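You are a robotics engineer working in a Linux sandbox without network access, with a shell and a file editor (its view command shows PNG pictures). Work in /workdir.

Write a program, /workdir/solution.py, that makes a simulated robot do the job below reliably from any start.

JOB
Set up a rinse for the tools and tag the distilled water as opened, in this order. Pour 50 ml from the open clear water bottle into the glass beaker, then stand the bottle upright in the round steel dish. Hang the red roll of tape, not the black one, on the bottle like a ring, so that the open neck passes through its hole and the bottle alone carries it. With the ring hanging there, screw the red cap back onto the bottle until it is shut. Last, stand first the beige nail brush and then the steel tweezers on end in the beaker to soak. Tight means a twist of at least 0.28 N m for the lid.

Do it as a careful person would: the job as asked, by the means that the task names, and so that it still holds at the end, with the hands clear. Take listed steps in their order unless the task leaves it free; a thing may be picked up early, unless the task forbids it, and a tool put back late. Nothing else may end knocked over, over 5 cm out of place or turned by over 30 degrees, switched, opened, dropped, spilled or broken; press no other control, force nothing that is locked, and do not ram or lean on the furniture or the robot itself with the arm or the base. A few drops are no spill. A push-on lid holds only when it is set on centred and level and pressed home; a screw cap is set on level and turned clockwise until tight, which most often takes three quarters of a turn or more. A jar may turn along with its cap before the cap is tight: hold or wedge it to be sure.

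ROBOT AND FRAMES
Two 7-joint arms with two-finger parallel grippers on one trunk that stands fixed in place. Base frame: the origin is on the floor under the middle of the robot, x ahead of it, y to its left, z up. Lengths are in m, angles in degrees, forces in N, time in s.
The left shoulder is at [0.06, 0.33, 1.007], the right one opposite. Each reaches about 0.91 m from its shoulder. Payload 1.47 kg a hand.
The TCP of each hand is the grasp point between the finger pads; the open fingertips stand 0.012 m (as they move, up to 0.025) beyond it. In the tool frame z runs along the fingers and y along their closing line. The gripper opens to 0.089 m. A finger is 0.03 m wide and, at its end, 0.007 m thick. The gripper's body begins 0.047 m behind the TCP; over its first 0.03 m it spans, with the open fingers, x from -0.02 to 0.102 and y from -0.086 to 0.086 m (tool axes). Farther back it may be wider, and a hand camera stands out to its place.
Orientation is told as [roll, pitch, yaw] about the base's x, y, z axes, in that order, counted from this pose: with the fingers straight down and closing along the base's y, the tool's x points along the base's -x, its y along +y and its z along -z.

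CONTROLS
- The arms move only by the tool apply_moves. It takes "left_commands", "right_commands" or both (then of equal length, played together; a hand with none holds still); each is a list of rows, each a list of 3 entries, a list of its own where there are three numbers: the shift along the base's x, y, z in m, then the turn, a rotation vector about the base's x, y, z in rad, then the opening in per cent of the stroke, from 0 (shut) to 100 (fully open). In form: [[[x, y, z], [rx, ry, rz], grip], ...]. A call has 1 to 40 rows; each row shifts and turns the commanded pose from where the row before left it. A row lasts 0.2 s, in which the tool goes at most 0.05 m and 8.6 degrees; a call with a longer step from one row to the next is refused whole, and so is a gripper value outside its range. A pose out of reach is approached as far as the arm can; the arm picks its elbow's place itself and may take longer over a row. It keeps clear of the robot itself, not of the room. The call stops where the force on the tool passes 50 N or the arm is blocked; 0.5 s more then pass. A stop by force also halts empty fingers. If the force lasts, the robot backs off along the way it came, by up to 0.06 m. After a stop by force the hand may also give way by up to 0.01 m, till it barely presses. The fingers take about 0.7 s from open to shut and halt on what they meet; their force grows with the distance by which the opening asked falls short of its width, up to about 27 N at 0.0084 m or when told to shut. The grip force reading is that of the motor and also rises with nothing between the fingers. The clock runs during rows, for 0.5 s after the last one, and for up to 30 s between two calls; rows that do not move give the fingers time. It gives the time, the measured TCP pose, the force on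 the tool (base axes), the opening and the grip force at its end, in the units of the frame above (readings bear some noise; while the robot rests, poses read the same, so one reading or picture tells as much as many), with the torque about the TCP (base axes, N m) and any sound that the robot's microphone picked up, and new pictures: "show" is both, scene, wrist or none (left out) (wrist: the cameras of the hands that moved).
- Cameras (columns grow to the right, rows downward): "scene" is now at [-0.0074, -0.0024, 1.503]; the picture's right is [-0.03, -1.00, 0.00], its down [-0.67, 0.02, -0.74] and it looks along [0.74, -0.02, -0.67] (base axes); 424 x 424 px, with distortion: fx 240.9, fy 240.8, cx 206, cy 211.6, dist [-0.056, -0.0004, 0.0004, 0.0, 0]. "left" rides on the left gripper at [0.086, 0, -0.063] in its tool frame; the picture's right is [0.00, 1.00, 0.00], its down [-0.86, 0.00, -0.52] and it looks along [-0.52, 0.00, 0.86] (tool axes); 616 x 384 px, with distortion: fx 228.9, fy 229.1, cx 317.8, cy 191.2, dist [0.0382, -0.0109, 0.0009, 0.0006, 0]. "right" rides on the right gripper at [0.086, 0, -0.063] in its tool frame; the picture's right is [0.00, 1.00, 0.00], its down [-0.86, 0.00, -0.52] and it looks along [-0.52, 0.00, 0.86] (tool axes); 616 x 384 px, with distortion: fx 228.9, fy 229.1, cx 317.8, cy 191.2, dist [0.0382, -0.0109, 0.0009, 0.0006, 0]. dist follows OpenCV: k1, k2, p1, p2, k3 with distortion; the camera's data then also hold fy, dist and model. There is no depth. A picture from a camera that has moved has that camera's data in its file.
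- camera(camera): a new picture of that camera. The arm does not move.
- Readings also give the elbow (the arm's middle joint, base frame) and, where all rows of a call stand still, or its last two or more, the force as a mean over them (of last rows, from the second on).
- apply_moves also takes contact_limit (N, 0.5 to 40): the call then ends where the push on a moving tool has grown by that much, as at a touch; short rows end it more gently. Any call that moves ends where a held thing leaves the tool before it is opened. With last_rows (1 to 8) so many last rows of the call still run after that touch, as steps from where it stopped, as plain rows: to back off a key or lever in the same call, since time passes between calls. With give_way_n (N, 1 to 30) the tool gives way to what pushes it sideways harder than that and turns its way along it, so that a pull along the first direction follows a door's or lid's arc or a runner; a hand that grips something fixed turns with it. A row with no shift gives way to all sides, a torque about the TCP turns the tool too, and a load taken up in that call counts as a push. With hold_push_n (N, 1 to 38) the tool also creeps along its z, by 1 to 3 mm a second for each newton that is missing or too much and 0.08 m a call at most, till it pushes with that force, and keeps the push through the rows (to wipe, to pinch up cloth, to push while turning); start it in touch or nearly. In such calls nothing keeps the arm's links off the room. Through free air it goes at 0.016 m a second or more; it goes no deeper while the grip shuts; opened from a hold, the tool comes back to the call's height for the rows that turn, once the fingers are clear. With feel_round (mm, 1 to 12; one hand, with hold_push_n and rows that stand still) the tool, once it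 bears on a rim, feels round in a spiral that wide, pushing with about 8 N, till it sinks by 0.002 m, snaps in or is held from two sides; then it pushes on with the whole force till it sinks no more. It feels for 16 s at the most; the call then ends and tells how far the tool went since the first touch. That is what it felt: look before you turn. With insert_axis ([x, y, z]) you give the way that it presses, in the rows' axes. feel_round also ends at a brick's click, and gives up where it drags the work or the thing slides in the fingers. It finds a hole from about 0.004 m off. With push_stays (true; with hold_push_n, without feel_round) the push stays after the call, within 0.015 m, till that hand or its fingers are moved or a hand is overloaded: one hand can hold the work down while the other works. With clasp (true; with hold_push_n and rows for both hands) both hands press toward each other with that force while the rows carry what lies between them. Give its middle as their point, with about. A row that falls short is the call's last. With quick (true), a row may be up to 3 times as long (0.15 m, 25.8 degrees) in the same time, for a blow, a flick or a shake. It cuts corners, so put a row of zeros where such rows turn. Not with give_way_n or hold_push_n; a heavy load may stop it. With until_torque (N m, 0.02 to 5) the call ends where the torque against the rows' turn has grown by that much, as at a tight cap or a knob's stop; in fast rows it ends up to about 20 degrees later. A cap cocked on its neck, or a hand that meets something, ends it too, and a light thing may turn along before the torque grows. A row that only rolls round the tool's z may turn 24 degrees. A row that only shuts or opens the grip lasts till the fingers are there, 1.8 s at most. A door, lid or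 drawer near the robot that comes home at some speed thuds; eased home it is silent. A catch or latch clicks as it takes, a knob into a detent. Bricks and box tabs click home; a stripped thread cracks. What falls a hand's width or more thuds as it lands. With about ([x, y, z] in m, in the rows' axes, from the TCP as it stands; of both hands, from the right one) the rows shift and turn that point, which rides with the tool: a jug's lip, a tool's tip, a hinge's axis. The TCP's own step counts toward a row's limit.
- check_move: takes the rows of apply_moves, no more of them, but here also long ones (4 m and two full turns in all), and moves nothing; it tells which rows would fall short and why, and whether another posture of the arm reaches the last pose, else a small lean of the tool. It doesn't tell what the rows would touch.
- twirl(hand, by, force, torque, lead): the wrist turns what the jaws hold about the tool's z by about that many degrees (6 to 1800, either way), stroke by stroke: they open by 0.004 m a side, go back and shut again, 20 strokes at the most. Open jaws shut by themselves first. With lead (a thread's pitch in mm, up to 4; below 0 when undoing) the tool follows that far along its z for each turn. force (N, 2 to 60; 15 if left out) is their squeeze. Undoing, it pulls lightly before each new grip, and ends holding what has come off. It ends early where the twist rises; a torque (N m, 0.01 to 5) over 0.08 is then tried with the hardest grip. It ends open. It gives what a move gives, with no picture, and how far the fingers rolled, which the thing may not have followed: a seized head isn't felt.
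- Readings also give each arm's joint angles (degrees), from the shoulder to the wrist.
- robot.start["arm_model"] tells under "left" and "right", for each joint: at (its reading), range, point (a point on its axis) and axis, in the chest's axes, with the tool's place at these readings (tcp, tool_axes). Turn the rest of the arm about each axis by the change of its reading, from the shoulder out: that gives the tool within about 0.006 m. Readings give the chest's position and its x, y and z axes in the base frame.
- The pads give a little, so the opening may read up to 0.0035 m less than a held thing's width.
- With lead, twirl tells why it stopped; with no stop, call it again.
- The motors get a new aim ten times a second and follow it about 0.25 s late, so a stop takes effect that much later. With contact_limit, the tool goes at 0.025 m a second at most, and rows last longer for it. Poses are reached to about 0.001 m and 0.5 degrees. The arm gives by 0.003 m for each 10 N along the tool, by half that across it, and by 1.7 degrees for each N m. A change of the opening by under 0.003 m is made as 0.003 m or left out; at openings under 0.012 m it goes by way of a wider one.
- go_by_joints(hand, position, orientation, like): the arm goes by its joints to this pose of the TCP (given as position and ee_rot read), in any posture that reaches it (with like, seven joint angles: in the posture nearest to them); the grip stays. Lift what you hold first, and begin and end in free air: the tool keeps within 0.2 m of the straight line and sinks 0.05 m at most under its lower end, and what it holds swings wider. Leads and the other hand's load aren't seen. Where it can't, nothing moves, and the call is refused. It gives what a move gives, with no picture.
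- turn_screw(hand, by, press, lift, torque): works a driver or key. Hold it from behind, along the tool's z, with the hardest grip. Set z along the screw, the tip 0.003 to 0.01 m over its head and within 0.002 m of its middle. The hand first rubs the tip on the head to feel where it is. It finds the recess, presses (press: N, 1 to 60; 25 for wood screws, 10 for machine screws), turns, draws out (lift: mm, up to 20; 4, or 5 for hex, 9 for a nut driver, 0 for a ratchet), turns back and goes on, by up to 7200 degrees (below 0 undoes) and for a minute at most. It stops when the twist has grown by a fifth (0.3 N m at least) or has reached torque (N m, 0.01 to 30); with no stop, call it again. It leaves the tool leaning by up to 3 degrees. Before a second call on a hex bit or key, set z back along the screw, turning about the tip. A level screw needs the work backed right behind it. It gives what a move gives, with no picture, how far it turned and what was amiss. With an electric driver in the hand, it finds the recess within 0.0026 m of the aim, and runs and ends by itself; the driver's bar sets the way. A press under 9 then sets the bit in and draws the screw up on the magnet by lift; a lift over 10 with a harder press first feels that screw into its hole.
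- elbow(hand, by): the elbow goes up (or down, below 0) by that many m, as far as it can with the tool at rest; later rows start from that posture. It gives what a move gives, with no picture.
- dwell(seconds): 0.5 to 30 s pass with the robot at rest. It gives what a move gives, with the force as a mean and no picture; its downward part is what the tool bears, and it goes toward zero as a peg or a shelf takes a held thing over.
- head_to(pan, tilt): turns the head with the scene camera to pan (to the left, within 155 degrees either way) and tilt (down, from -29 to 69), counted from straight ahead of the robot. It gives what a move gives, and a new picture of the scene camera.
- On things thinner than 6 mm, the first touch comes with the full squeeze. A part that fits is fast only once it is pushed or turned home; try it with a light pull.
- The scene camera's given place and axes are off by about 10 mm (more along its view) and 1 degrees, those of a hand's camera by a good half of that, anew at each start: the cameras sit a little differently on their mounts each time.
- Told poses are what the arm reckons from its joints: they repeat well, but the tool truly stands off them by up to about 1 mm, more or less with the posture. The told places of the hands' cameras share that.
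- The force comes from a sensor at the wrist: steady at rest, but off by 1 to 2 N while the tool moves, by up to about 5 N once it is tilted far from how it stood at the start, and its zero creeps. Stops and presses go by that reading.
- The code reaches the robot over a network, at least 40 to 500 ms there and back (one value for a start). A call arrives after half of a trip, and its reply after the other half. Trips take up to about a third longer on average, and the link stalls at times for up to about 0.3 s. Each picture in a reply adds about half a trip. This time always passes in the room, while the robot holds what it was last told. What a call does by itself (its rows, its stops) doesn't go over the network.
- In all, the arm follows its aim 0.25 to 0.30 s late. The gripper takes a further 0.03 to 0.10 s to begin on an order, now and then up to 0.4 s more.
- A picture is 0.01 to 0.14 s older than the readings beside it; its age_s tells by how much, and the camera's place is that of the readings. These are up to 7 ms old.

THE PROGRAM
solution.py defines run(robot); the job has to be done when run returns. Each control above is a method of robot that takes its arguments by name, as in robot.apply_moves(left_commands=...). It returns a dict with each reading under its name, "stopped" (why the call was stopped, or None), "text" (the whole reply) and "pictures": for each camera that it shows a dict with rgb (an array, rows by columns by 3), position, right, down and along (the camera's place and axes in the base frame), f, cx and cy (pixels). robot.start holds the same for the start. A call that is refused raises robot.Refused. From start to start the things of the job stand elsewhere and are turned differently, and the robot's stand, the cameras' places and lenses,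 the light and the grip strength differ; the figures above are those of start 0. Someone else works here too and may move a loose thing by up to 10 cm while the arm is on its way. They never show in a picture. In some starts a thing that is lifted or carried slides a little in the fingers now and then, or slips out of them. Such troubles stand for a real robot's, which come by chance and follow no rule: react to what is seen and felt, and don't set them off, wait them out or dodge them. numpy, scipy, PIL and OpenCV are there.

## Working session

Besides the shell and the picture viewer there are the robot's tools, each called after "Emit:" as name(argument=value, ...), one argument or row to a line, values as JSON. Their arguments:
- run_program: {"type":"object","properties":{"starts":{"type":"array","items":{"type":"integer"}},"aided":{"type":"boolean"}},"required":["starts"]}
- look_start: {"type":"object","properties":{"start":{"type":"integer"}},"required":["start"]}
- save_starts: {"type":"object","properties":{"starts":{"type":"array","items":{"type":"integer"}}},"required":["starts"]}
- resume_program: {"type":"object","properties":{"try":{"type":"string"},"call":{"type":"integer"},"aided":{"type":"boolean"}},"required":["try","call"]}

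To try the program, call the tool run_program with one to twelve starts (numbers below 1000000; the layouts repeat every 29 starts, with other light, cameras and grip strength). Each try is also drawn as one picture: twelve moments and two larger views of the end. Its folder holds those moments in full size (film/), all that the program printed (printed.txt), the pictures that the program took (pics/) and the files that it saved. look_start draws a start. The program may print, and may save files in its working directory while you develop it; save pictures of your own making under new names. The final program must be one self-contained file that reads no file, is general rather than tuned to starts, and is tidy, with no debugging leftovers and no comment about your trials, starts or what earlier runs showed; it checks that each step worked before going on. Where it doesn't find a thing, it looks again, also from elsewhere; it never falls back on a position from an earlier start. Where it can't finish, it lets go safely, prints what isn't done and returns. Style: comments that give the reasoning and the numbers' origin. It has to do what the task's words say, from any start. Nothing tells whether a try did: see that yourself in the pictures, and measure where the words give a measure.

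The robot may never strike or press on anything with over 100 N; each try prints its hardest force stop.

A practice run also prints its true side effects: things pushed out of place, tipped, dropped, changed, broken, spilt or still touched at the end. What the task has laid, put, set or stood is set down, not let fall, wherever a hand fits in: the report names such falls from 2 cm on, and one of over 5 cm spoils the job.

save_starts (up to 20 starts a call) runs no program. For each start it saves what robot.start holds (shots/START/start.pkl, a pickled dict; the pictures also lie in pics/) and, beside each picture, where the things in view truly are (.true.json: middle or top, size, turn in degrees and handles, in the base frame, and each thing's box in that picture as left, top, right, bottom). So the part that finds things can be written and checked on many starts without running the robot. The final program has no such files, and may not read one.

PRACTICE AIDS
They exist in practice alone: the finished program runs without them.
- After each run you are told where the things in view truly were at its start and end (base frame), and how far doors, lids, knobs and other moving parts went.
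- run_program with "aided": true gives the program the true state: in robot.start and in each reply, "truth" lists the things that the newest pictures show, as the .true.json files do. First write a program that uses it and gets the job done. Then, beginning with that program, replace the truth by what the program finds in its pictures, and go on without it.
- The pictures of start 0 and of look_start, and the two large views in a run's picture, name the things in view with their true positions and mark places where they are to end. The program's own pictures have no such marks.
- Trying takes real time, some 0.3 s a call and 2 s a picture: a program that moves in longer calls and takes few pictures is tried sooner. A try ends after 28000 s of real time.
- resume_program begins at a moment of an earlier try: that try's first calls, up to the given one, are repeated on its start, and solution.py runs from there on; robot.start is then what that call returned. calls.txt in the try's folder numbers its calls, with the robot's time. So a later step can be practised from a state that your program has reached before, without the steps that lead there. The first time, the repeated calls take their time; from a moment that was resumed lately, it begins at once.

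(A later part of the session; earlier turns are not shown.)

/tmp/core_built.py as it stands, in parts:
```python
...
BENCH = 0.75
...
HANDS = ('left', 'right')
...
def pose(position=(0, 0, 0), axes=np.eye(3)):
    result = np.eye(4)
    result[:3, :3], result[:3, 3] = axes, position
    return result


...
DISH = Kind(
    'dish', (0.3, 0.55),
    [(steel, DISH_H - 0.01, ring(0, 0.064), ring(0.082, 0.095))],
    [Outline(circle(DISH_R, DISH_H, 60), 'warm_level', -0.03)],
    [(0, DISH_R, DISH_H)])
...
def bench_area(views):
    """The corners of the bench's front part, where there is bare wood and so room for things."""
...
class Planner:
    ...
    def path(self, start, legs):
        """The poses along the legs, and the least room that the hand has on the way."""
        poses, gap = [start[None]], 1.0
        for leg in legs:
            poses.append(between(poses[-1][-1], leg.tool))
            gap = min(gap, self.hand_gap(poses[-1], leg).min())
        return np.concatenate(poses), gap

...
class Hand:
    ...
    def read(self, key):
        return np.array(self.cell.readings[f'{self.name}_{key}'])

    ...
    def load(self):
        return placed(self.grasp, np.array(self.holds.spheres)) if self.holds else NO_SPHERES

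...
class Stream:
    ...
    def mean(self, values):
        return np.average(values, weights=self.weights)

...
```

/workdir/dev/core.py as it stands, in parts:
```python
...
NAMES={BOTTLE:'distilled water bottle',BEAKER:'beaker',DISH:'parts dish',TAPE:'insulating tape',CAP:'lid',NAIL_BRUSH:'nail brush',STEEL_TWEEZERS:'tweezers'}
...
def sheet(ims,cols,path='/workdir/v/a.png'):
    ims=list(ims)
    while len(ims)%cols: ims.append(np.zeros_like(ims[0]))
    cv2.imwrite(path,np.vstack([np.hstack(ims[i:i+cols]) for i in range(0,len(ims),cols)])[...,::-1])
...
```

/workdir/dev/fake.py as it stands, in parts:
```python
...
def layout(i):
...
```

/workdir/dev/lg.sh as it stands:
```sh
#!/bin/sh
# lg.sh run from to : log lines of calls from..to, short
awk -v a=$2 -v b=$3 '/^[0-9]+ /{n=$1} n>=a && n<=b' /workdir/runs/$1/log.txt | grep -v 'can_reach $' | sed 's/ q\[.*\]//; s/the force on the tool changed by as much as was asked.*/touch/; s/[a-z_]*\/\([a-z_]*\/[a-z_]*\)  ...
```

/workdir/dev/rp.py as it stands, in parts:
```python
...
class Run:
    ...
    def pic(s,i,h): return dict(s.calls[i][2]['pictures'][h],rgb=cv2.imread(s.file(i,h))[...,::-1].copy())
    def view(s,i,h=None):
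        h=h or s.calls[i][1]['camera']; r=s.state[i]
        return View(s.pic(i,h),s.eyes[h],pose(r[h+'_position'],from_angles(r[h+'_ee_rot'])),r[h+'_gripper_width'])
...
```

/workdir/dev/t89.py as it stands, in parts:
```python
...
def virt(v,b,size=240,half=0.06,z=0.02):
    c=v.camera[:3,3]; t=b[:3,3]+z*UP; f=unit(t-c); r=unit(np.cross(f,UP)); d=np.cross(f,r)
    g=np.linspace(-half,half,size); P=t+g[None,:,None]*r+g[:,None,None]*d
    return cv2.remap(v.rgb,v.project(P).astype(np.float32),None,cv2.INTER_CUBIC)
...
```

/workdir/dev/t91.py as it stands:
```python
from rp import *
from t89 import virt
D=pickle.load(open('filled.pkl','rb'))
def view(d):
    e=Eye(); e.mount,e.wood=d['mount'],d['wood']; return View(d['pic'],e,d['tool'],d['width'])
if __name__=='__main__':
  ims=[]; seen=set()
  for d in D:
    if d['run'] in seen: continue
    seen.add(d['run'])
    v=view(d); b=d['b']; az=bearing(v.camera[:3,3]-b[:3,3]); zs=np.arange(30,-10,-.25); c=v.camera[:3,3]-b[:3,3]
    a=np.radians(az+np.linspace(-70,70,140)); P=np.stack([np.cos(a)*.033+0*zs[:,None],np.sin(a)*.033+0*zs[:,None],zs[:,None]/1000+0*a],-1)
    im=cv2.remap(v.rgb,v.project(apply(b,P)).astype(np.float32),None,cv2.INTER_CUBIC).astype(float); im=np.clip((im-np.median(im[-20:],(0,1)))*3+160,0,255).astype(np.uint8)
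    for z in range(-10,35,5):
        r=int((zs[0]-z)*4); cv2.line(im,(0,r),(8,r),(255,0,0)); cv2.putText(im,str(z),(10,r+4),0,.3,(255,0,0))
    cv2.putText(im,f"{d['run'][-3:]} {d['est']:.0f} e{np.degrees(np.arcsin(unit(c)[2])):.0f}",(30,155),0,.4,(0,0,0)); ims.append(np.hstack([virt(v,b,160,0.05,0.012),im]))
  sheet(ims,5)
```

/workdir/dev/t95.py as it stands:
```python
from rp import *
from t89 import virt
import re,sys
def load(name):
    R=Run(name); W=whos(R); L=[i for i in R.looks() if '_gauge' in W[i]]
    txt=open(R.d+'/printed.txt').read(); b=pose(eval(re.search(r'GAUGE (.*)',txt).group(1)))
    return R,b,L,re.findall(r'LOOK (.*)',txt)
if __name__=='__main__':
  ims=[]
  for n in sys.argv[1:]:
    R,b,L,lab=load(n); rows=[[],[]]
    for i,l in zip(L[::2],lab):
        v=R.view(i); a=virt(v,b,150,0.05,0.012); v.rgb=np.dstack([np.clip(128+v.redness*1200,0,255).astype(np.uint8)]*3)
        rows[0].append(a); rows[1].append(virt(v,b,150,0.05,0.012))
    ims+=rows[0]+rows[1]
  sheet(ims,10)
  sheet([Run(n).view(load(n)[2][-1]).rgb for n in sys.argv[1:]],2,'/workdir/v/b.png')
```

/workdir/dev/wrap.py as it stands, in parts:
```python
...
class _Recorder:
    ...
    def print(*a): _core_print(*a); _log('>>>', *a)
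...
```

```bash
cd /workdir/dev && python3 - <<'E'
from fake import *
from collections import defaultdict
D=defaultdict(list)
for i in range(29):
    P,edge=layout(i); T={}
    for c in ['scene','left','right']:
        for t in json.load(open(f'/workdir/shots/{i}/pics/000_{c}.true.json'))['things']: T[(t['name'],t.get('yaw'))]=t
    d=P[DISH][:3,3]
    for (n,y),t in T.items():
        p=t.get('centre',t.get('top'))
        if n in NAMES.values() or n=='lab beaker': continue
        D[n,y].append([p[0]-edge,p[1]-d[1],p[2]-BENCH,*t.get('size',[0,0,0])])
for k,v in sorted(D.items(),key=lambda kv:np.mean(kv[1],0)[1]):
    v=np.array(v); print(k,len(v),(v.mean(0)*1000).round().tolist(),(v.std(0)[:2]*1000).round().tolist())
E
python3 - <<'E'
import sys; sys.path.insert(0,'/workdir/dev')
from rp import *
R=Run('025_start300')
V=[R.view(i,h) for i in range(1,5) for h in HANDS]
print(bench_area(V))
sheet([R.pic(123,'left')['rgb'],R.pic(117,'left')['rgb'],R.pic(1,'left')['rgb'],R.pic(2,'left')['rgb']],2)
E
```

```text
('steel parts dish', 85.0) 1 [68.0, 0.0, 21.0, 150.0, 146.0, 42.0] [0.0, 0.0]
[[ 0.45 -0.6 ]
 [ 0.81  0.66]]
```

View /workdir/v/a.png

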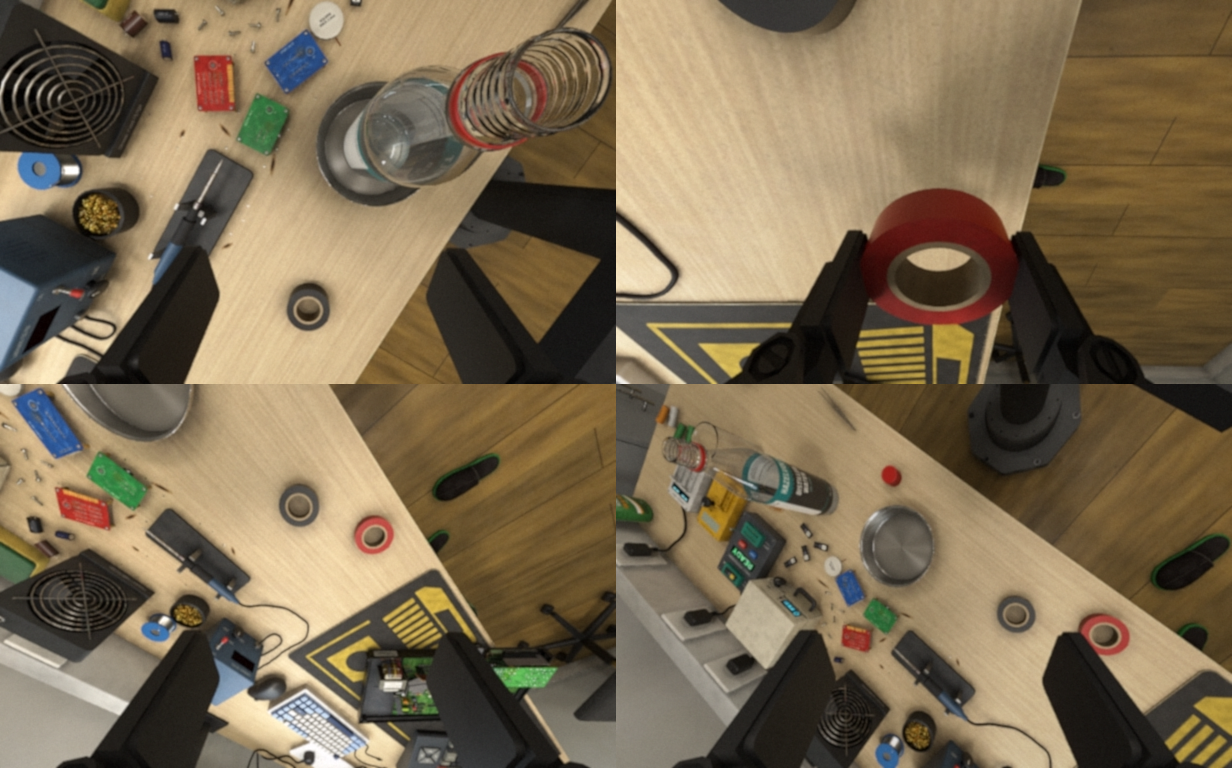

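```bash
cd /workdir && for f in runs/018_*/printed.txt runs/019_*/printed.txt runs/021_start258/printed.txt runs/021_start260/printed.txt; do echo "== $f"; uniq -c $f | cut -c1-150 | head -8; done; cat dev/e_slip.py
```

```text
== runs/018_start220/printed.txt
      1 poured 55 ml
      1 FORCED DROP at [ 0.723 -0.255  0.875] lean 50
      1 stand the nail brush in the beaker: the nail brush slipped out of the fingers
      1 stand the nail brush in the beaker: lost sight of the beaker
      5 stand the nail brush in the beaker: the right hand has no free way to look
      1 not done: stand the nail brush in the beaker; stand the tweezers in the beaker
== runs/018_start221/printed.txt
      1 poured 53 ml
      1 stand the bottle in the dish: lost sight of the dish
      1 FORCED DROP at [ 0.711 -0.31   0.796] lean 0
      1 stand the nail brush in the beaker: the nail brush slipped out of the fingers
      1 stand the nail brush in the beaker: the nail brush did not come down to the floor of the beaker
      1 done
== runs/018_start222/printed.txt
      1 poured 52 ml
      1 FORCED DROP at [ 0.624 -0.105  0.812] lean 90
      1 stand the nail brush in the beaker: the beaker had been moved
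      1 done
== runs/018_start223/printed.txt
      1 poured 51 ml
      1 stand the bottle in the dish: lost sight of the dish
      1 FORCED DROP at [ 0.634 -0.256  0.926] lean 80
      1 stand the nail brush in the beaker: the nail brush slipped out of the fingers
      1 done
== runs/018_start224/printed.txt
      1 poured 59 ml
      1 FORCED DROP at [ 0.556 -0.246  0.846] lean 48
      1 stand the nail brush in the beaker: the nail brush slipped out of the fingers
      6 stand the nail brush in the beaker: found no nail brush anywhere
      1 not done: stand the nail brush in the beaker; stand the tweezers in the beaker
== runs/018_start225/printed.txt
      1 poured 48 ml
      1 FORCED DROP at [ 0.54  -0.428  0.808] lean 2
      1 stand the nail brush in the beaker: the nail brush slipped out of the fingers
      1 done
== runs/018_start226/printed.txt
      1 poured 53 ml
      1 FORCED DROP at [ 0.654 -0.336  0.888] lean 76
      1 stand the nail brush in the beaker: the nail brush slipped out of the fingers
      1 done
== runs/018_start227/printed.txt
      1 poured 47 ml
      1 FORCED DROP at [ 0.649 -0.217  0.91 ] lean 89
      1 stand the nail brush in the beaker: the nail brush slipped out of the fingers
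      1 done
== runs/019_start228/printed.txt
      7 pour 50 ml into the beaker: the right hand has no free way to the bottle
      7 take the hands away: the right hand has no free way to its side
      1 not done: pour 50 ml into the beaker; stand the bottle in the dish; hang the red tape on the bottle; screw the cap on; stand the nail brush in
== runs/019_start229/printed.txt
      1 poured 51 ml
      1 level the right hand has no free way level
      1 FORCED DROP at [ 0.733 -0.414  0.912] lean 24
      1 stand the nail brush in the beaker: the nail brush slipped out of the fingers
      1 stand the tweezers in the beaker: lost sight of the tweezers
      1 done
== runs/019_start230/printed.txt
      1 poured 51 ml
      1 level the right hand has no free way level
      1 FORCED DROP at [ 0.635 -0.28   0.863] lean 42
      1 stand the nail brush in the beaker: the nail brush slipped out of the fingers
      6 stand the nail brush in the beaker: the right hand has no free way to the nail brush
      1 not done: stand the nail brush in the beaker; stand the tweezers in the beaker
== runs/019_start231/printed.txt
      1 poured 53 ml
      1 FORCED DROP at [ 0.642 -0.213  0.807] lean 3
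      1 stand the nail brush in the beaker: the nail brush slipped out of the fingers
      1 done
== runs/019_start244/printed.txt
      1 poured 48 ml
      1 level the right hand has no free way level
      1 FORCED DROP at [ 0.623 -0.078  0.915] lean 70
      1 stand the nail brush in the beaker: the nail brush slipped out of the fingers
      1 done
== runs/019_start245/printed.txt
      1 poured 54 ml
      1 hang the red tape on the bottle: the red tape had been moved
      1 FORCED DROP at [ 0.619 -0.296  0.806] lean 1
      1 stand the nail brush in the beaker: the nail brush slipped out of the fingers
      1 stand the nail brush in the beaker: the nail brush had been moved
      1 done
== runs/019_start246/printed.txt
      1 poured 51 ml
      1 FORCED DROP at [ 0.616 -0.078  0.833] lean 74
      1 stand the nail brush in the beaker: the nail brush slipped out of the fingers
      1 done
== runs/019_start247/printed.txt
      1 poured 50 ml
      1 FORCED DROP at [ 0.574 -0.133  0.91 ] lean 74
      1 stand the nail brush in the beaker: the nail brush slipped out of the fingers
      1 stand the nail brush in the beaker: the fingers met something on their way to the nail brush
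      1 stand the nail brush in the beaker: the nail brush had been moved
      3 stand the tweezers in the beaker: the right hand has no free way to the beaker
      2 stand the tweezers in the beaker: the beaker had been moved
      1 done
== runs/021_start258/printed.txt
      1 WEIGHED 53.8
      1 poured 54 ml
      1 screw the cap on: the cap slipped out of the fingers
      1 done
== runs/021_start260/printed.txt
      1 pour 50 ml into the beaker: the bottle slipped out of the fingers
      1 pour 50 ml into the beaker: lost sight of the bottle
      1 WEIGHED 52.8
      1 poured 48 ml
      1 stand the tweezers in the beaker: the right hand has no free way to the beaker
      1 done

# ---- experiment: let a load go part-way through its carry, to practise the recovery
_SLIPS = {NAIL_BRUSH}
_play = Hand.play
def _play2(self, rows, **options):
    kind = self.holds
    if kind in _SLIPS and not options and 'let_go' not in _who():
        if not hasattr(self, 'fuse'): self.fuse = np.random.default_rng(int(self.tool[0, 3] * 1e5)).integers(8, 34)
        if self.fuse < len(rows):
            _SLIPS.discard(kind); still = [0, 0, 0]; n = self.fuse; del self.fuse
            if n: _play(self, rows[:n])
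            print('FORCED DROP at', self.thing[:3, 3].round(3), 'lean', round(lean(self.thing)))
            return _play(self, [[still, still, 70]] * 3 + [[still, still, 0]] * 5)
        self.fuse -= len(rows)
    return _play(self, rows, **options)
Hand.play = _play2
```

```bash
cd /workdir && cat src/c_find.py
```

```text
# ------------------------------------------------------------------------------ finding things
# A thing is found in two steps. Its cues are correlated with a map of the bench, made from all
# views at the cue's height; then its outlines are fitted to the edges in each picture.

def ramp(value, low, high):
    return np.clip((value - low) / (high - low), 0, 1)


# Against the bench's colour, red things have a redness near 0.5, the label's stripe -0.5 and the
# brush 0.13. Steel has a yellowness near -0.1, the brush 0.12 and the floor over 0.2.
def red(view):
    return ramp(view.redness, 0.2, 0.35)


def thin_red(view):
    return cv2.dilate(ramp(view.redness, 0.1, 0.22), np.ones((3, 3)))


def thin_teal(view):
    return cv2.dilate(ramp(-view.redness, 0.11, 0.2), np.ones((3, 3)))


def steel(view):
    return ramp(-view.yellowness, 0.03, 0.07) * ramp(-abs(view.redness), -0.16, -0.11)


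def beige(view):
    return (ramp(view.redness, 0.04, 0.08) * ramp(-view.redness, -0.28, -0.21)
            * ramp(view.redness - view.yellowness, -0.1, -0.05))


def bristly(view):
    return ramp(cv2.blur(view.thin_dark, (5, 5)), 0.025, 0.06)


def smooth_beige(view):
    return beige(view) * (1 - bristly(view))


def streak(view):
    return ramp(view.thin_dark, 0.05, 0.25)


def bare(view):
    tint = np.maximum(abs(view.redness), abs(view.yellowness))
    return ramp(-tint, -0.06, -0.035) * ramp(view.grey, 0.35, 0.5) * (1 - streak(view))


def ring(inner, outer):
    return lambda u, v: (np.hypot(u, v) >= inner) & (np.hypot(u, v) <= outer)


def slab(length, width, aside=0.0):
    return lambda u, v: (abs(u) <= length / 2) & (abs(v - aside) <= width / 2)


def border(length, width, thickness):
    return lambda u, v: (slab(length + 2 * thickness, width + 2 * thickness)(u, v)
                         & ~slab(length, width)(u, v))


def cylinder(radius, low, top):
    return np.vstack([circle(radius, low), circle(radius, top)])


def rounded(length, width, radius, z):
    arc = circle(radius, z, 20) @ turn(UP, 9)
    return arc + np.sign(arc) * [length / 2 - radius, width / 2 - radius, 0]


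@dataclass(eq=False)
class Outline:
    """The silhouette of a convex body, as an edge or as a line in one of a View's images."""
    body: np.ndarray
    image: str
    contrast: float          # the least that counts; below 0 where the image rises outward
    search: callable = edge_offsets
    tolerance: float = 0.0012
    hidden_by: np.ndarray = None    # another convex body; the part that it overlaps is left out
    steepest: float = 90.0          # degrees over the thing's own level from which it still shows


@dataclass(eq=False)
class Kind:
    name: str
    least: tuple             # the cue score and the outline support that it must reach
    cues: list               # (feature, height, a region that has it, a region that has not)
    outlines: list
    columns: list            # what it fills when it stands: (place along its x, radius, height)
    spheres: list = ()       # what it fills when it is carried
    long: bool = False       # whether it has a heading, along its x
    lopsided: bool = False   # whether its cues differ between its left and its right
    steep: int = 1           # 1 if it shows best from above, -1 if aslant
    leftmost: float = 1.0    # the y beyond which the hand that needs it could not take it

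    @property
    def radius(self):
        return max(abs(x) + radius for x, radius, _ in self.columns)


def red_body(radius, low, top, **more):
    return Outline(cylinder(radius, low, top), 'red_level', 0.05, **more)


# The red outlines show up to 1 mm inside the true size, as the sides shade off toward them.
BOTTLE = Kind(
    'bottle', (0.17, 0.5),
    [(thin_red, COLLAR_TOP - 0.001, ring(0.014, 0.018), ring(0.026, 0.032)),
     (thin_teal, LABEL_TOP - 0.002, ring(0.035, 0.040), ring(0.054, 0.060))],
    [red_body(COLLAR_R, COLLAR_LOW, COLLAR_TOP, hidden_by=cylinder(0.0155, COLLAR_TOP + 0.002, BOTTLE_H)),
     # The label's top edge has its teal inside on the far half, and outside on the near half.
     # From above, the bottle's shoulder refracts it out of sight.
     *(Outline(circle(LABEL_R, LABEL_TOP, 60), 'red_level', side * 0.02, steepest=62,
               hidden_by=cylinder(LABEL_R, LABEL_TOP + side * 0.005, LABEL_TOP + side * 0.03))
       for side in (-1, 1))],
    [(0, BOTTLE_R, 0.18), (0, TAPE_R, 0.225), (0, CAP_R, BOTTLE_H + 0.006)],
    [[0, 0, h, BOTTLE_R] for h in (0.04, 0.07, 0.1, 0.13, SHOULDER_H)]
    + [[0, 0, 0.195, 0.023], [0, 0, 0.226, 0.018]] + [[*p, 0.01] for p in circle(0.029, 0.01, 8)], steep=-1)
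BEAKER = Kind(
    'beaker', (0.25, 0.65),
    [(streak, BEAKER_H, ring(0.033, 0.036), ring(0.026, 0.030)),
     (streak, BEAKER_H, ring(0.033, 0.036), ring(0.040, 0.044))],
    [Outline(np.vstack([circle(0.0348, BEAKER_H), circle(0.0344, 0.093), [0.0384, 0, 0.094]]),
             'grey', 0.15, line_offsets, tolerance=0.0025)],                     # rim and spout
    [(0, BEAKER_R + 0.003, BEAKER_H)])
DISH = Kind(
    'dish', (0.3, 0.55),
    [(steel, DISH_H - 0.01, ring(0, 0.064), ring(0.082, 0.095))],
    [Outline(circle(DISH_R, DISH_H, 60), 'warm_level', -0.03)],
    [(0, DISH_R, DISH_H)])
TAPE = Kind(
    'red tape', (0.2, 0.55),
    [(red, TAPE_H, ring(0.023, 0.029), ring(0, 0.015)),
     (red, TAPE_H, ring(0.023, 0.029), ring(0.046, 0.052))],
    [red_body(0.0306, 0.0005, TAPE_H), Outline(circle(TAPE_CORE_R, TAPE_H), 'red_level', -0.05)],
    [(0, TAPE_R, TAPE_H)],
    [[*p, 0.011] for p in circle(0.022, TAPE_H / 2, 8)])
CAP = Kind(
    'cap', (0.35, 0.55),
    [(red, CAP_H, ring(0, 0.015), ring(0.023, 0.029))],
    [Outline(np.vstack([circle(0.017), circle(0.0161, 0.0208), circle(0.0151, CAP_H)]), 'red_level', 0.05)],
    [(0, CAP_R, CAP_H)],
    [[0, 0, CAP_H / 2, 0.019]])
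NAIL_BRUSH = Kind(
    'nail brush', (0.22, 0.65),
    [(beige, 0.03, slab(0.088, 0.030), border(0.105, 0.048, 0.008)),
     (smooth_beige, 0.03, slab(0.07, 0.016), border(0.105, 0.048, 0.008))],
    [Outline(np.vstack([rounded(0.0942, 0.0354, 0.0126, z) for z in (0.017, 0.031)]
                       + [rounded(0.09, 0.0312, 0.0105, BRUSH[2])]), 'red_level', 0.02)],
    [(x, 0.02, BRUSH[2]) for x in (-0.03, -0.01, 0.01, 0.03)],
    [[x, 0, BRUSH[2] / 2, 0.021] for x in (-0.03, -0.01, 0.01, 0.03)], long=True)
STEEL_TWEEZERS = Kind(                                       # their x points to the tips
    'tweezers', (0.4, 0.68),
    [(streak, 0.004, slab(0.1, 0.007), border(0.14, 0.02, 0.006)),
     (bare, 0.004, slab(0.1, 0.008, 0.015), slab(0.1, 0.005)),
     (bare, 0.004, slab(0.1, 0.008, -0.015), slab(0.1, 0.005))],
    [],
    [(x, 0.008, TWEEZERS[2]) for x in np.linspace(-0.055, 0.055, 8)],
    [[x, 0, TWEEZERS[2] / 2, 0.007] for x in np.linspace(-0.054, 0.054, 7)], long=True, leftmost=0.25)
KINDS = (BOTTLE, BEAKER, DISH, TAPE, CAP, NAIL_BRUSH, STEEL_TWEEZERS)


def rolled_brush(roll, cues, **more):
    """How the brush looks when it lies rolled over by this angle. It fills the same room."""
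    frame = pose(BRUSH[2] / 2 * UP, turn(X, roll)) @ pose(-BRUSH[2] / 2 * UP)
    return replace(NAIL_BRUSH, cues=cues, **more, outlines=[
        replace(outline, body=apply(frame, outline.body)) for outline in NAIL_BRUSH.outlines])


# After a fall it may lie on its back, or on its side: leaning on its bristles, or square.
BRUSH_ON_BACK = rolled_brush(180, [(beige, 0.014, slab(0.088, 0.030), border(0.105, 0.048, 0.008)),
                                   (bristly, 0.025, slab(0.07, 0.016), border(0.125, 0.07, 0.008))])
BRUSH_ON_SIDE = [rolled_brush(roll, [(beige, 0.03, slab(0.086, 0.014, -0.006), border(0.105, 0.056, 0.008)),
                                     (bristly, 0.022, slab(0.074, 0.012, 0.012), slab(0.08, 0.01, -0.007))],
                              lopsided=True) for roll in (77, 90)]
GUISES = {NAIL_BRUSH: (NAIL_BRUSH, BRUSH_ON_BACK, *BRUSH_ON_SIDE)}

CELL = 0.002
MOVED = 0.015                                                # three times what a slanting view may be off
REACH = np.array([[0.36, -0.76], [0.88, 0.76]])              # the area in which the hands can work


def bench_map(views, feature, height, area):
    """A feature on a level plane, averaged over the views, and where it was seen at all."""
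    columns, rows = np.ceil((area[1] - area[0]) / CELL).astype(int)
    cells = np.array([[CELL, 0, area[0, 0]], [0, CELL, area[0, 1]], [0, 0, height], [0, 0, 1]])
    grid = np.stack([*np.meshgrid(np.arange(columns), np.arange(rows)),
                     np.ones((rows, columns))], -1).astype(np.float32)
    total, weights = np.zeros((2, rows, columns), np.float32)
    for view in views:
        warp = view.lens @ inverse(view.camera)[:3] @ cells
        value, clear = (cv2.warpPerspective(image, warp, (columns, rows),
                                            flags=cv2.INTER_LINEAR | cv2.WARP_INVERSE_MAP)
                        for image in (feature(view), view.clear))
        depth = grid @ warp[2].astype(np.float32)
        weight = clear * (depth > 0.02) / np.maximum(depth, 0.1) ** 2     # near views are sharper
        total += value * weight
        weights += weight
    return total / (weights + 1e-6), (weights > 0.5).astype(np.float32)


def candidates(kind, views, area, floor=BENCH, count=3):
    """The poses within the area at which the kind's cues fit best, with their scores."""
    area = np.minimum(area, [1, kind.leftmost]) + [[-0.1], [0.1]]
    maps = {cue[:2]: None for cue in kind.cues}
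    for feature, height in maps:
        value, seen = bench_map(views, feature, floor + height, area)
        maps[feature, height] = value / np.maximum(cv2.blur(seen, (15, 15)), 0.6)
    x, y = np.meshgrid(*[np.arange(-48, 49) * CELL] * 2)
    headings, scores = np.arange(0, 360 if kind.lopsided else 180, 6) if kind.long else [0], []
    for angle in headings:
        c, s, _ = heading(angle)
        score = 1.0
        for feature, height, *regions in kind.cues:
            has, lacks = (region(c * x + s * y, c * y - s * x) for region in regions)
            kernel = (has / has.sum() - lacks / lacks.sum()).astype(np.float32)
            rim = min(np.argmax(kernel.any(0)), np.argmax(kernel.any(1)),
                      np.argmax(kernel.any(0)[::-1]), np.argmax(kernel.any(1)[::-1]))
            contrast = cv2.filter2D(maps[feature, height], -1, kernel[rim:97 - rim, rim:97 - rim])
            score = score * np.maximum(contrast[50:-50, 50:-50], 0)
        scores.append(score)
    best, which = np.max(scores, 0) ** (1 / len(kind.cues)), np.argmax(scores, 0)
    found = []
    for _ in range(count):
        row, column = np.unravel_index(np.argmax(best), best.shape)
        place = area[0] + 0.1 + CELL * np.array([column, row])
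        found.append((best[row, column], pose([*place, floor], turn(UP, headings[which[row, column]]))))
        cv2.circle(best, (int(column), int(row)), 20, -1, -1)
    return found


def silhouette(view, body):
    """Points along the outline that a convex body shows, their pixels and outward normals."""
    # The outline is taken in a camera turned toward the body, as part of it may be out of view.
    eye = view.camera[:3, 3]
    local = (body - eye) @ axes_from(body.mean(0) - eye, view.camera[:3, 0])
    flat = view.lens[0, 0] * local[:, :2] / np.maximum(local[:, 2:], 0.005)
    a = cv2.convexHull(flat.astype(np.float32), returnPoints=False)[:, 0]
    b = np.roll(a, -1)
    lengths = np.linalg.norm(flat[b] - flat[a], axis=1)
    ends = np.cumsum(lengths)
    marks = np.linspace(0, ends[-1], int(np.clip(ends[-1] / 3, 24, 100)), endpoint=False)
    side = np.searchsorted(ends, marks, 'right')
    edges = body[b[side]] - body[a[side]]
    points = body[b[side]] - ((ends[side] - marks) / lengths[side])[:, None] * edges
    pixels = view.project(points)
    return points, pixels, unit(view.project(points + 0.01 * edges) - pixels)[:, ::-1] * [1, -1]


def sight(view, outline, place, slack):
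    """Look for an outline in a picture, up to `slack` from where it should be.

    Returns its visible points, the pixels found for them, their normals times the trust in each,
    and three amounts of outline: that found in its place, that visible, and the least worth trusting.
    """
    points, pixels, normals = silhouette(view, apply(place, outline.body))
    depth = apply(inverse(view.camera), points)[:, 2]
    visible = (depth > 0.02) & (np.min([sample(view.clear, pixels + d * normals)[:, 0]
                                        for d in (-2, 2)], 0) > 0.99)
    if outline.hidden_by is not None:
        hull = cv2.convexHull(view.project(apply(place, outline.hidden_by)).astype(np.float32))
        visible &= [cv2.pointPolygonTest(hull, tuple(p), False) < 0 for p in pixels]
    toward_camera = unit(apply(inverse(place), view.camera[:3, 3]) - outline.body.mean(0))
    if not visible.any() or toward_camera[2] > heading(outline.steepest)[1]:
        return None
    whole, points, pixels, normals = len(points), points[visible], pixels[visible], normals[visible]
    scale = view.lens[0, 0] / depth[visible]                             # px to the metre
    reach = round(np.clip(max(slack, outline.tolerance, 0.002) * scale.mean(), 2.5, 25) * 2) / 2
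    image = np.sign(outline.contrast, dtype=np.float32) * getattr(view, outline.image)
    offsets, strength = outline.search(image, pixels, normals, reach, scale)
    found = strength > abs(outline.contrast)
    trust = found / np.sqrt(1 + (offsets / (0.35 * reach)) ** 2)
    hits = found & (abs(offsets) < np.maximum(1.5, outline.tolerance * scale))
    return (points, pixels + offsets[:, None] * normals, normals * trust[:, None],
            scale.mean() * np.array([hits.sum(), len(hits), min(0.3 * whole, 13)]))


def fit(kind, views, guess, spread, about=None, slack=0.006):
    """Fit a thing's outlines to the pictures, starting up to `slack` off.

    `spread` is how far the pose may differ from the guess (shifts, then turns in rad) in the
    frame `about`. Returns the pose and the share of the visible outline that was found on it.
    """
    about = guess if about is None else about
    x = np.zeros(6)

    def changed(x):
        return about @ nudge(x) @ inverse(about) @ guess

    for share in (1, 0.6, 0.3, 0.15, 0):
        now = changed(x)
        sightings = [(view, *seen) for view in views for outline in kind.outlines
                     for seen in [sight(view, outline, now, slack * share)] if seen]
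        if not sightings:
            return guess, 0.0
        x = gauss_newton(lambda x: np.concatenate(
            [((view.project(apply(changed(x) @ inverse(now), points)) - target) * normals).sum(1)
             for view, points, target, normals, _ in sightings]), x, np.maximum(spread, 1e-6))
    hits, shown, least = np.array([seen[-1] for seen in sightings]).T
    return changed(x), hits.sum() / max(shown.sum(), least.max())


def match_tweezers(views, guess):
    """Place the tweezers by their shade, as their thin shiny arms have no outline to rely on.

    They show as a dark spindle that begins abruptly at the closed end, and widens and fades
    toward the tips. Returns the pose and a support: the tweezers correlate with that spindle by
    0.95 or more, other thin dark things by 0.92 at the most.
    """
    u, v = np.meshgrid(np.arange(-100, 101), np.arange(-40, 41))         # mm along and across
    points = apply(guess, np.stack([u, v, np.full(u.shape, 4)], -1) / 1000)
    total, weights = np.zeros((2, *u.shape), np.float32)
    for view in views:
        pixels = view.project(points)
        shade = cv2.GaussianBlur(sample(view.shade, pixels), (0, 0), 1)
        around = cv2.morphologyEx(shade, cv2.MORPH_CLOSE, np.ones((25, 1)))
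        on_wood = ramp(around / max(np.median(around[30:-30]), 0.05), 0.6, 0.8)   # not beyond its edge
        weight = (cv2.erode(sample(view.clear, pixels), np.ones((5, 5)))
                  / np.linalg.norm(view.camera[:3, 3] - guess[:3, 3]) ** 4)
        total += weight * on_wood * np.clip((around - shade) / (abs(around) + 0.05), 0, 0.7)
        weights += weight
    u, v, found = u[20:-20, 25:-25], v[20:-20, 25:-25], []
    for angle in (flip + a for flip in (0, 180) for a in range(-10, 11)):
        c, s, _ = heading(angle)
        along, across = c * u + s * v, c * v - s * u
        spindle = (np.interp(along, [-65, -56, -28, 0, 28, 56, 64], [0, 0.26, 0.43, 0.44, 0.33, 0.11, 0])
                   * np.exp(-0.5 * (across / (5.1 + along / 43)) ** 2)).astype(np.float32)
        likeness = cv2.matchTemplate(total / (weights + 1e-6), spindle, cv2.TM_CCOEFF_NORMED)
        _, best, _, (column, row) = cv2.minMaxLoc(likeness)
        found.append((best, angle, (column - 25) / 1000, (row - 20) / 1000))
    best, angle, x, y = max(found)
    return guess @ pose([x, y, 0], turn(UP, angle)), ramp(best, 0.8, 1)


def refine(kind, views, guess):
    """Fit a thing that rests on a level surface, at the height of the guess."""
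    if kind is STEEL_TWEEZERS:
        return match_tweezers(views, guess)
    place, support = fit(kind, views, guess, np.array([0.01, 0.01, 0, 0, 0, 0.1 * kind.long]))
    if kind is BEAKER and support > 0.2:         # its spout may point any way, and matters no further
        place, support = max((fit(kind, views, pose(guess[:3, 3], turn(UP, angle)),
                                  np.array([0.01, 0.01, 0, 0, 0, 0.1])) for angle in range(0, 360, 30)),
                             key=lambda fitted: fitted[1])
        place = pose(place[:3, 3])
    return place, support


def finds(kind, views, area, floor=BENCH):
    """The places at which both a kind's cues and its outlines are there, each with its merit."""
    for score, guess in candidates(kind, views, area, floor):
        if score > kind.least[0]:
            place, support = refine(kind, views, guess)
            if support > kind.least[1]:
                yield score * support, place


def find(kind, views, area, floor=BENCH, doubt=1):
    """Where the thing stands, or None. With `doubt`, its merit has to be so many times the least."""
    merit, place = max(finds(kind, views, area, floor), key=lambda found: found[0], default=(0, None))
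    return place if merit > doubt * np.prod(kind.least) else None


def track(kind, views, before, doubt=1):
    """Where a thing is that was last seen at `before`, or None."""
    place, support = refine(kind, views, before)
    if apart(place, before) > MOVED:             # an outline alone may have slid along the line of sight
        support = 0
    if support >= kind.least[1]:
        return place
    # Someone may move a thing by up to 10 cm. If it is nowhere else, a poor view of it will do.
    elsewhere = find(kind, views, before[:2, 3] + [[-0.13], [0.13]], before[2, 3], doubt)
    return place if elsewhere is None and support >= 0.7 * kind.least[1] else elsewhere


def bench_area(views):
    """The corners of the bench's front part, where there is bare wood and so room for things."""
    wood = bench_map(views, bare, BENCH, REACH)[0] > 0.5
    front = np.argmax(wood.mean(0) > 0.3)
    rows = np.nonzero(wood[:, front + 10:front + 100].mean(1) > 0.3)[0]
    low = REACH[0] + CELL * np.array([front, rows[0]])
    return np.array([low, [min(low[0] + 0.36, REACH[1, 0]), REACH[0, 1] + CELL * rows[-1]]])
```

```bash
cd /workdir/dev && cat t89.py | head -30; cat t101.py | head -30; W=170 ./lg.sh 025_start301 22 40 | grep -v 'fit b'
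```

```text
from rp import *
import re,sys
def virt(v,b,size=240,half=0.06,z=0.02):
    c=v.camera[:3,3]; t=b[:3,3]+z*UP; f=unit(t-c); r=unit(np.cross(f,UP)); d=np.cross(f,r)
    g=np.linspace(-half,half,size); P=t+g[None,:,None]*r+g[:,None,None]*d
    return cv2.remap(v.rgb,v.project(P).astype(np.float32),None,cv2.INTER_CUBIC)
if __name__=='__main__':
  out=[]
  for d in sorted(glob.glob('/workdir/runs/02[01]_start*')):
    R=Run(d); W=whos(R); log=open(d+'/log.txt').read()
    m=re.findall(r'fit beaker 0\.[6-9]\d at \((.*?),(.*?),',log)[-1]; b=pose([float(m[0])/1000,float(m[1])/1000,BENCH]); est=re.findall(r'poured (\d+)',log)[0]
    a=max(i for i in W if 'let_run' in W[i]); e=min(i for i in W if 'let_go_in' in W[i]); best=[]
    for i in R.looks():
        if a<i<e:
            v=R.view(i); p=v.project(b[:3,3]+0.01*UP); c=v.camera[:3,3]-b[:3,3]
            if apply(inverse(v.camera),b[:3,3])[2]>0 and 30<p[0]<586 and 30<p[1]<354 and np.linalg.norm(c)<0.45 and v.clear[int(p[1]),int(p[0])]:
                el=np.degrees(np.arcsin(unit(c)[2])); im=virt(v,b); cv2.putText(im,f'{d[-3:]} {i} el{el:.0f} d{100*np.linalg.norm(c):.0f} {est}',(2,12),0,.45,(255,0,0)); best.append((el,im))
    out+=[x[1] for x in sorted(best,key=lambda x:x[0])[:2]]
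  sheet(out[:24],6)
from t91 import *
import t95
WATER=replace(BEAKER,outlines=[Outline(circle(0.0327,0,60),'redness',-0.008)])
FAR=replace(BEAKER,outlines=[Outline(circle(0.0327,0,60),'redness',-0.008,hidden_by=cylinder(0.036,-0.05,-0.012))])
def level(v,b,kind=WATER):
    facing=pose(b[:3,3],turn(UP,bearing(b[:3,3]-v.camera[:3,3])))
    w,s=max((fit(kind,[v],shifted(facing,h*UP),np.array([0,.004,.01,0,0,0]),slack=.006) for h in (.006,.013,.02)),key=lambda f:f[1])
    i,o=(np.median(sample(v.redness,v.project(apply(w,circle(r,0,60))))) for r in (.026,.042))
    return 1000*(w[2,3]-BENCH),s,1000*(o-i),1000*i
if __name__=='__main__':
  print(' '.join('%.2f/%.0f/%.0f'%level(view(d),d['b'])[1:] for d in D if unit(d['pic']['position']-d['b'][:3,3])[2]<.78))
  for n in ['024_start%d'%k for k in (12,13,14,15)]+['023_start%d'%k for k in (5,6,7,8,9,10,11,3)]:
    R,b,L,lab=t95.load(n); V=[R.view(i) for i in (L[::2] if n>'024' else L[:3])]
    print(n,' '.join('%.1f/%.2f/%.0f/%.0f'%level(v,b) for v in V))
    if n>'024': print('      far only',' '.join('%.1f/%.2f'%level(v,b,FAR)[:2] for v in V[5:]))
22 50.3 pour/weight 2.37 2.29
23 51.9 pour/weight 2.37 2.29
24 53.4 pour/weight 2.37 2.29
25 55.0 pour/weight 2.37 2.29
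27 59.5 persist/go/move r (665.1,-348.2,1014.0) x^0.2 w69.9 F[0.4,0.0,-2.3]
28 63.6 pour/move r (597.2,-291.0,946.1) x^70.1 w69.9 F[0.3,0.1,-2.3]
29 0.0 pour/look right
30 66.5 persist/fill/move r (546.7,-353.6,948.6) x^70.1 w69.9 F[0.4,-0.2,-2.1]
31 0.0 persist/fill/look right
   ~~ gauge None
32 72.4 persist/fill/move r (626.3,-207.3,877.7) x^88.5 w69.9 F[-0.1,-0.2,-2.3]
33 74.0 persist/fill/weight 2.45 2.40
34 75.5 persist/fill/weight 2.35 2.41
35 77.0 persist/fill/weight 2.40 2.40
36 78.5 persist/fill/weight 2.40 2.39
   ~~ weighed 0.0: 0.0 -> 0.0
37 0.0 persist/fill/look right
38 80.7 persist/fill/move r (626.9,-208.5,878.5) x^88.9 w69.9 F[0.1,-0.2,-2.5]
39 82.4 persist/pour/fill/let_run/move r (627.2,-208.4,883.0) x^91.9 w69.9 F[0.3,-0.1,-2.3]
40 85.1 persist/pour/fill/let_run/move r (626.9,-208.8,879.4) x^89.0 w69.9 F[-0.1,-0.4,-2.3]
   ~~ run 0.0 + 2.5 -> 2.8 onset 91.76 err None
```

```bash
cd /workdir/dev && cat > t110.py <<'E'
from t89 import *
out=[]
for d in sys.argv[1:]:
    R=Run(d); log=open(R.d+'/log.txt').read(); L=log.split('\n')
    m=re.findall(r'fit beaker 0\.[6-9]\d at \((.*?),(.*?),',log)[-1]; b=pose([float(m[0])/1000,float(m[1])/1000,BENCH])
    G=[]; last=None
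    for l in L:
        if l[:1].isdigit(): last=int(l.split()[0])
        if '~~ gauge' in l: G.append((last,l.split()[-1]))
    for i,g in (G[:1]+G[-4:]):
        im=virt(R.view(i),b,250,0.07,0.035); cv2.putText(im,f'{d[-3:]} {g}',(2,14),0,.5,(255,0,0)); out.append(im)
sheet(out,5)
E
python3 t110.py 025_start300 025_start301 025_start302 025_start303
```

```text
(no output)
```

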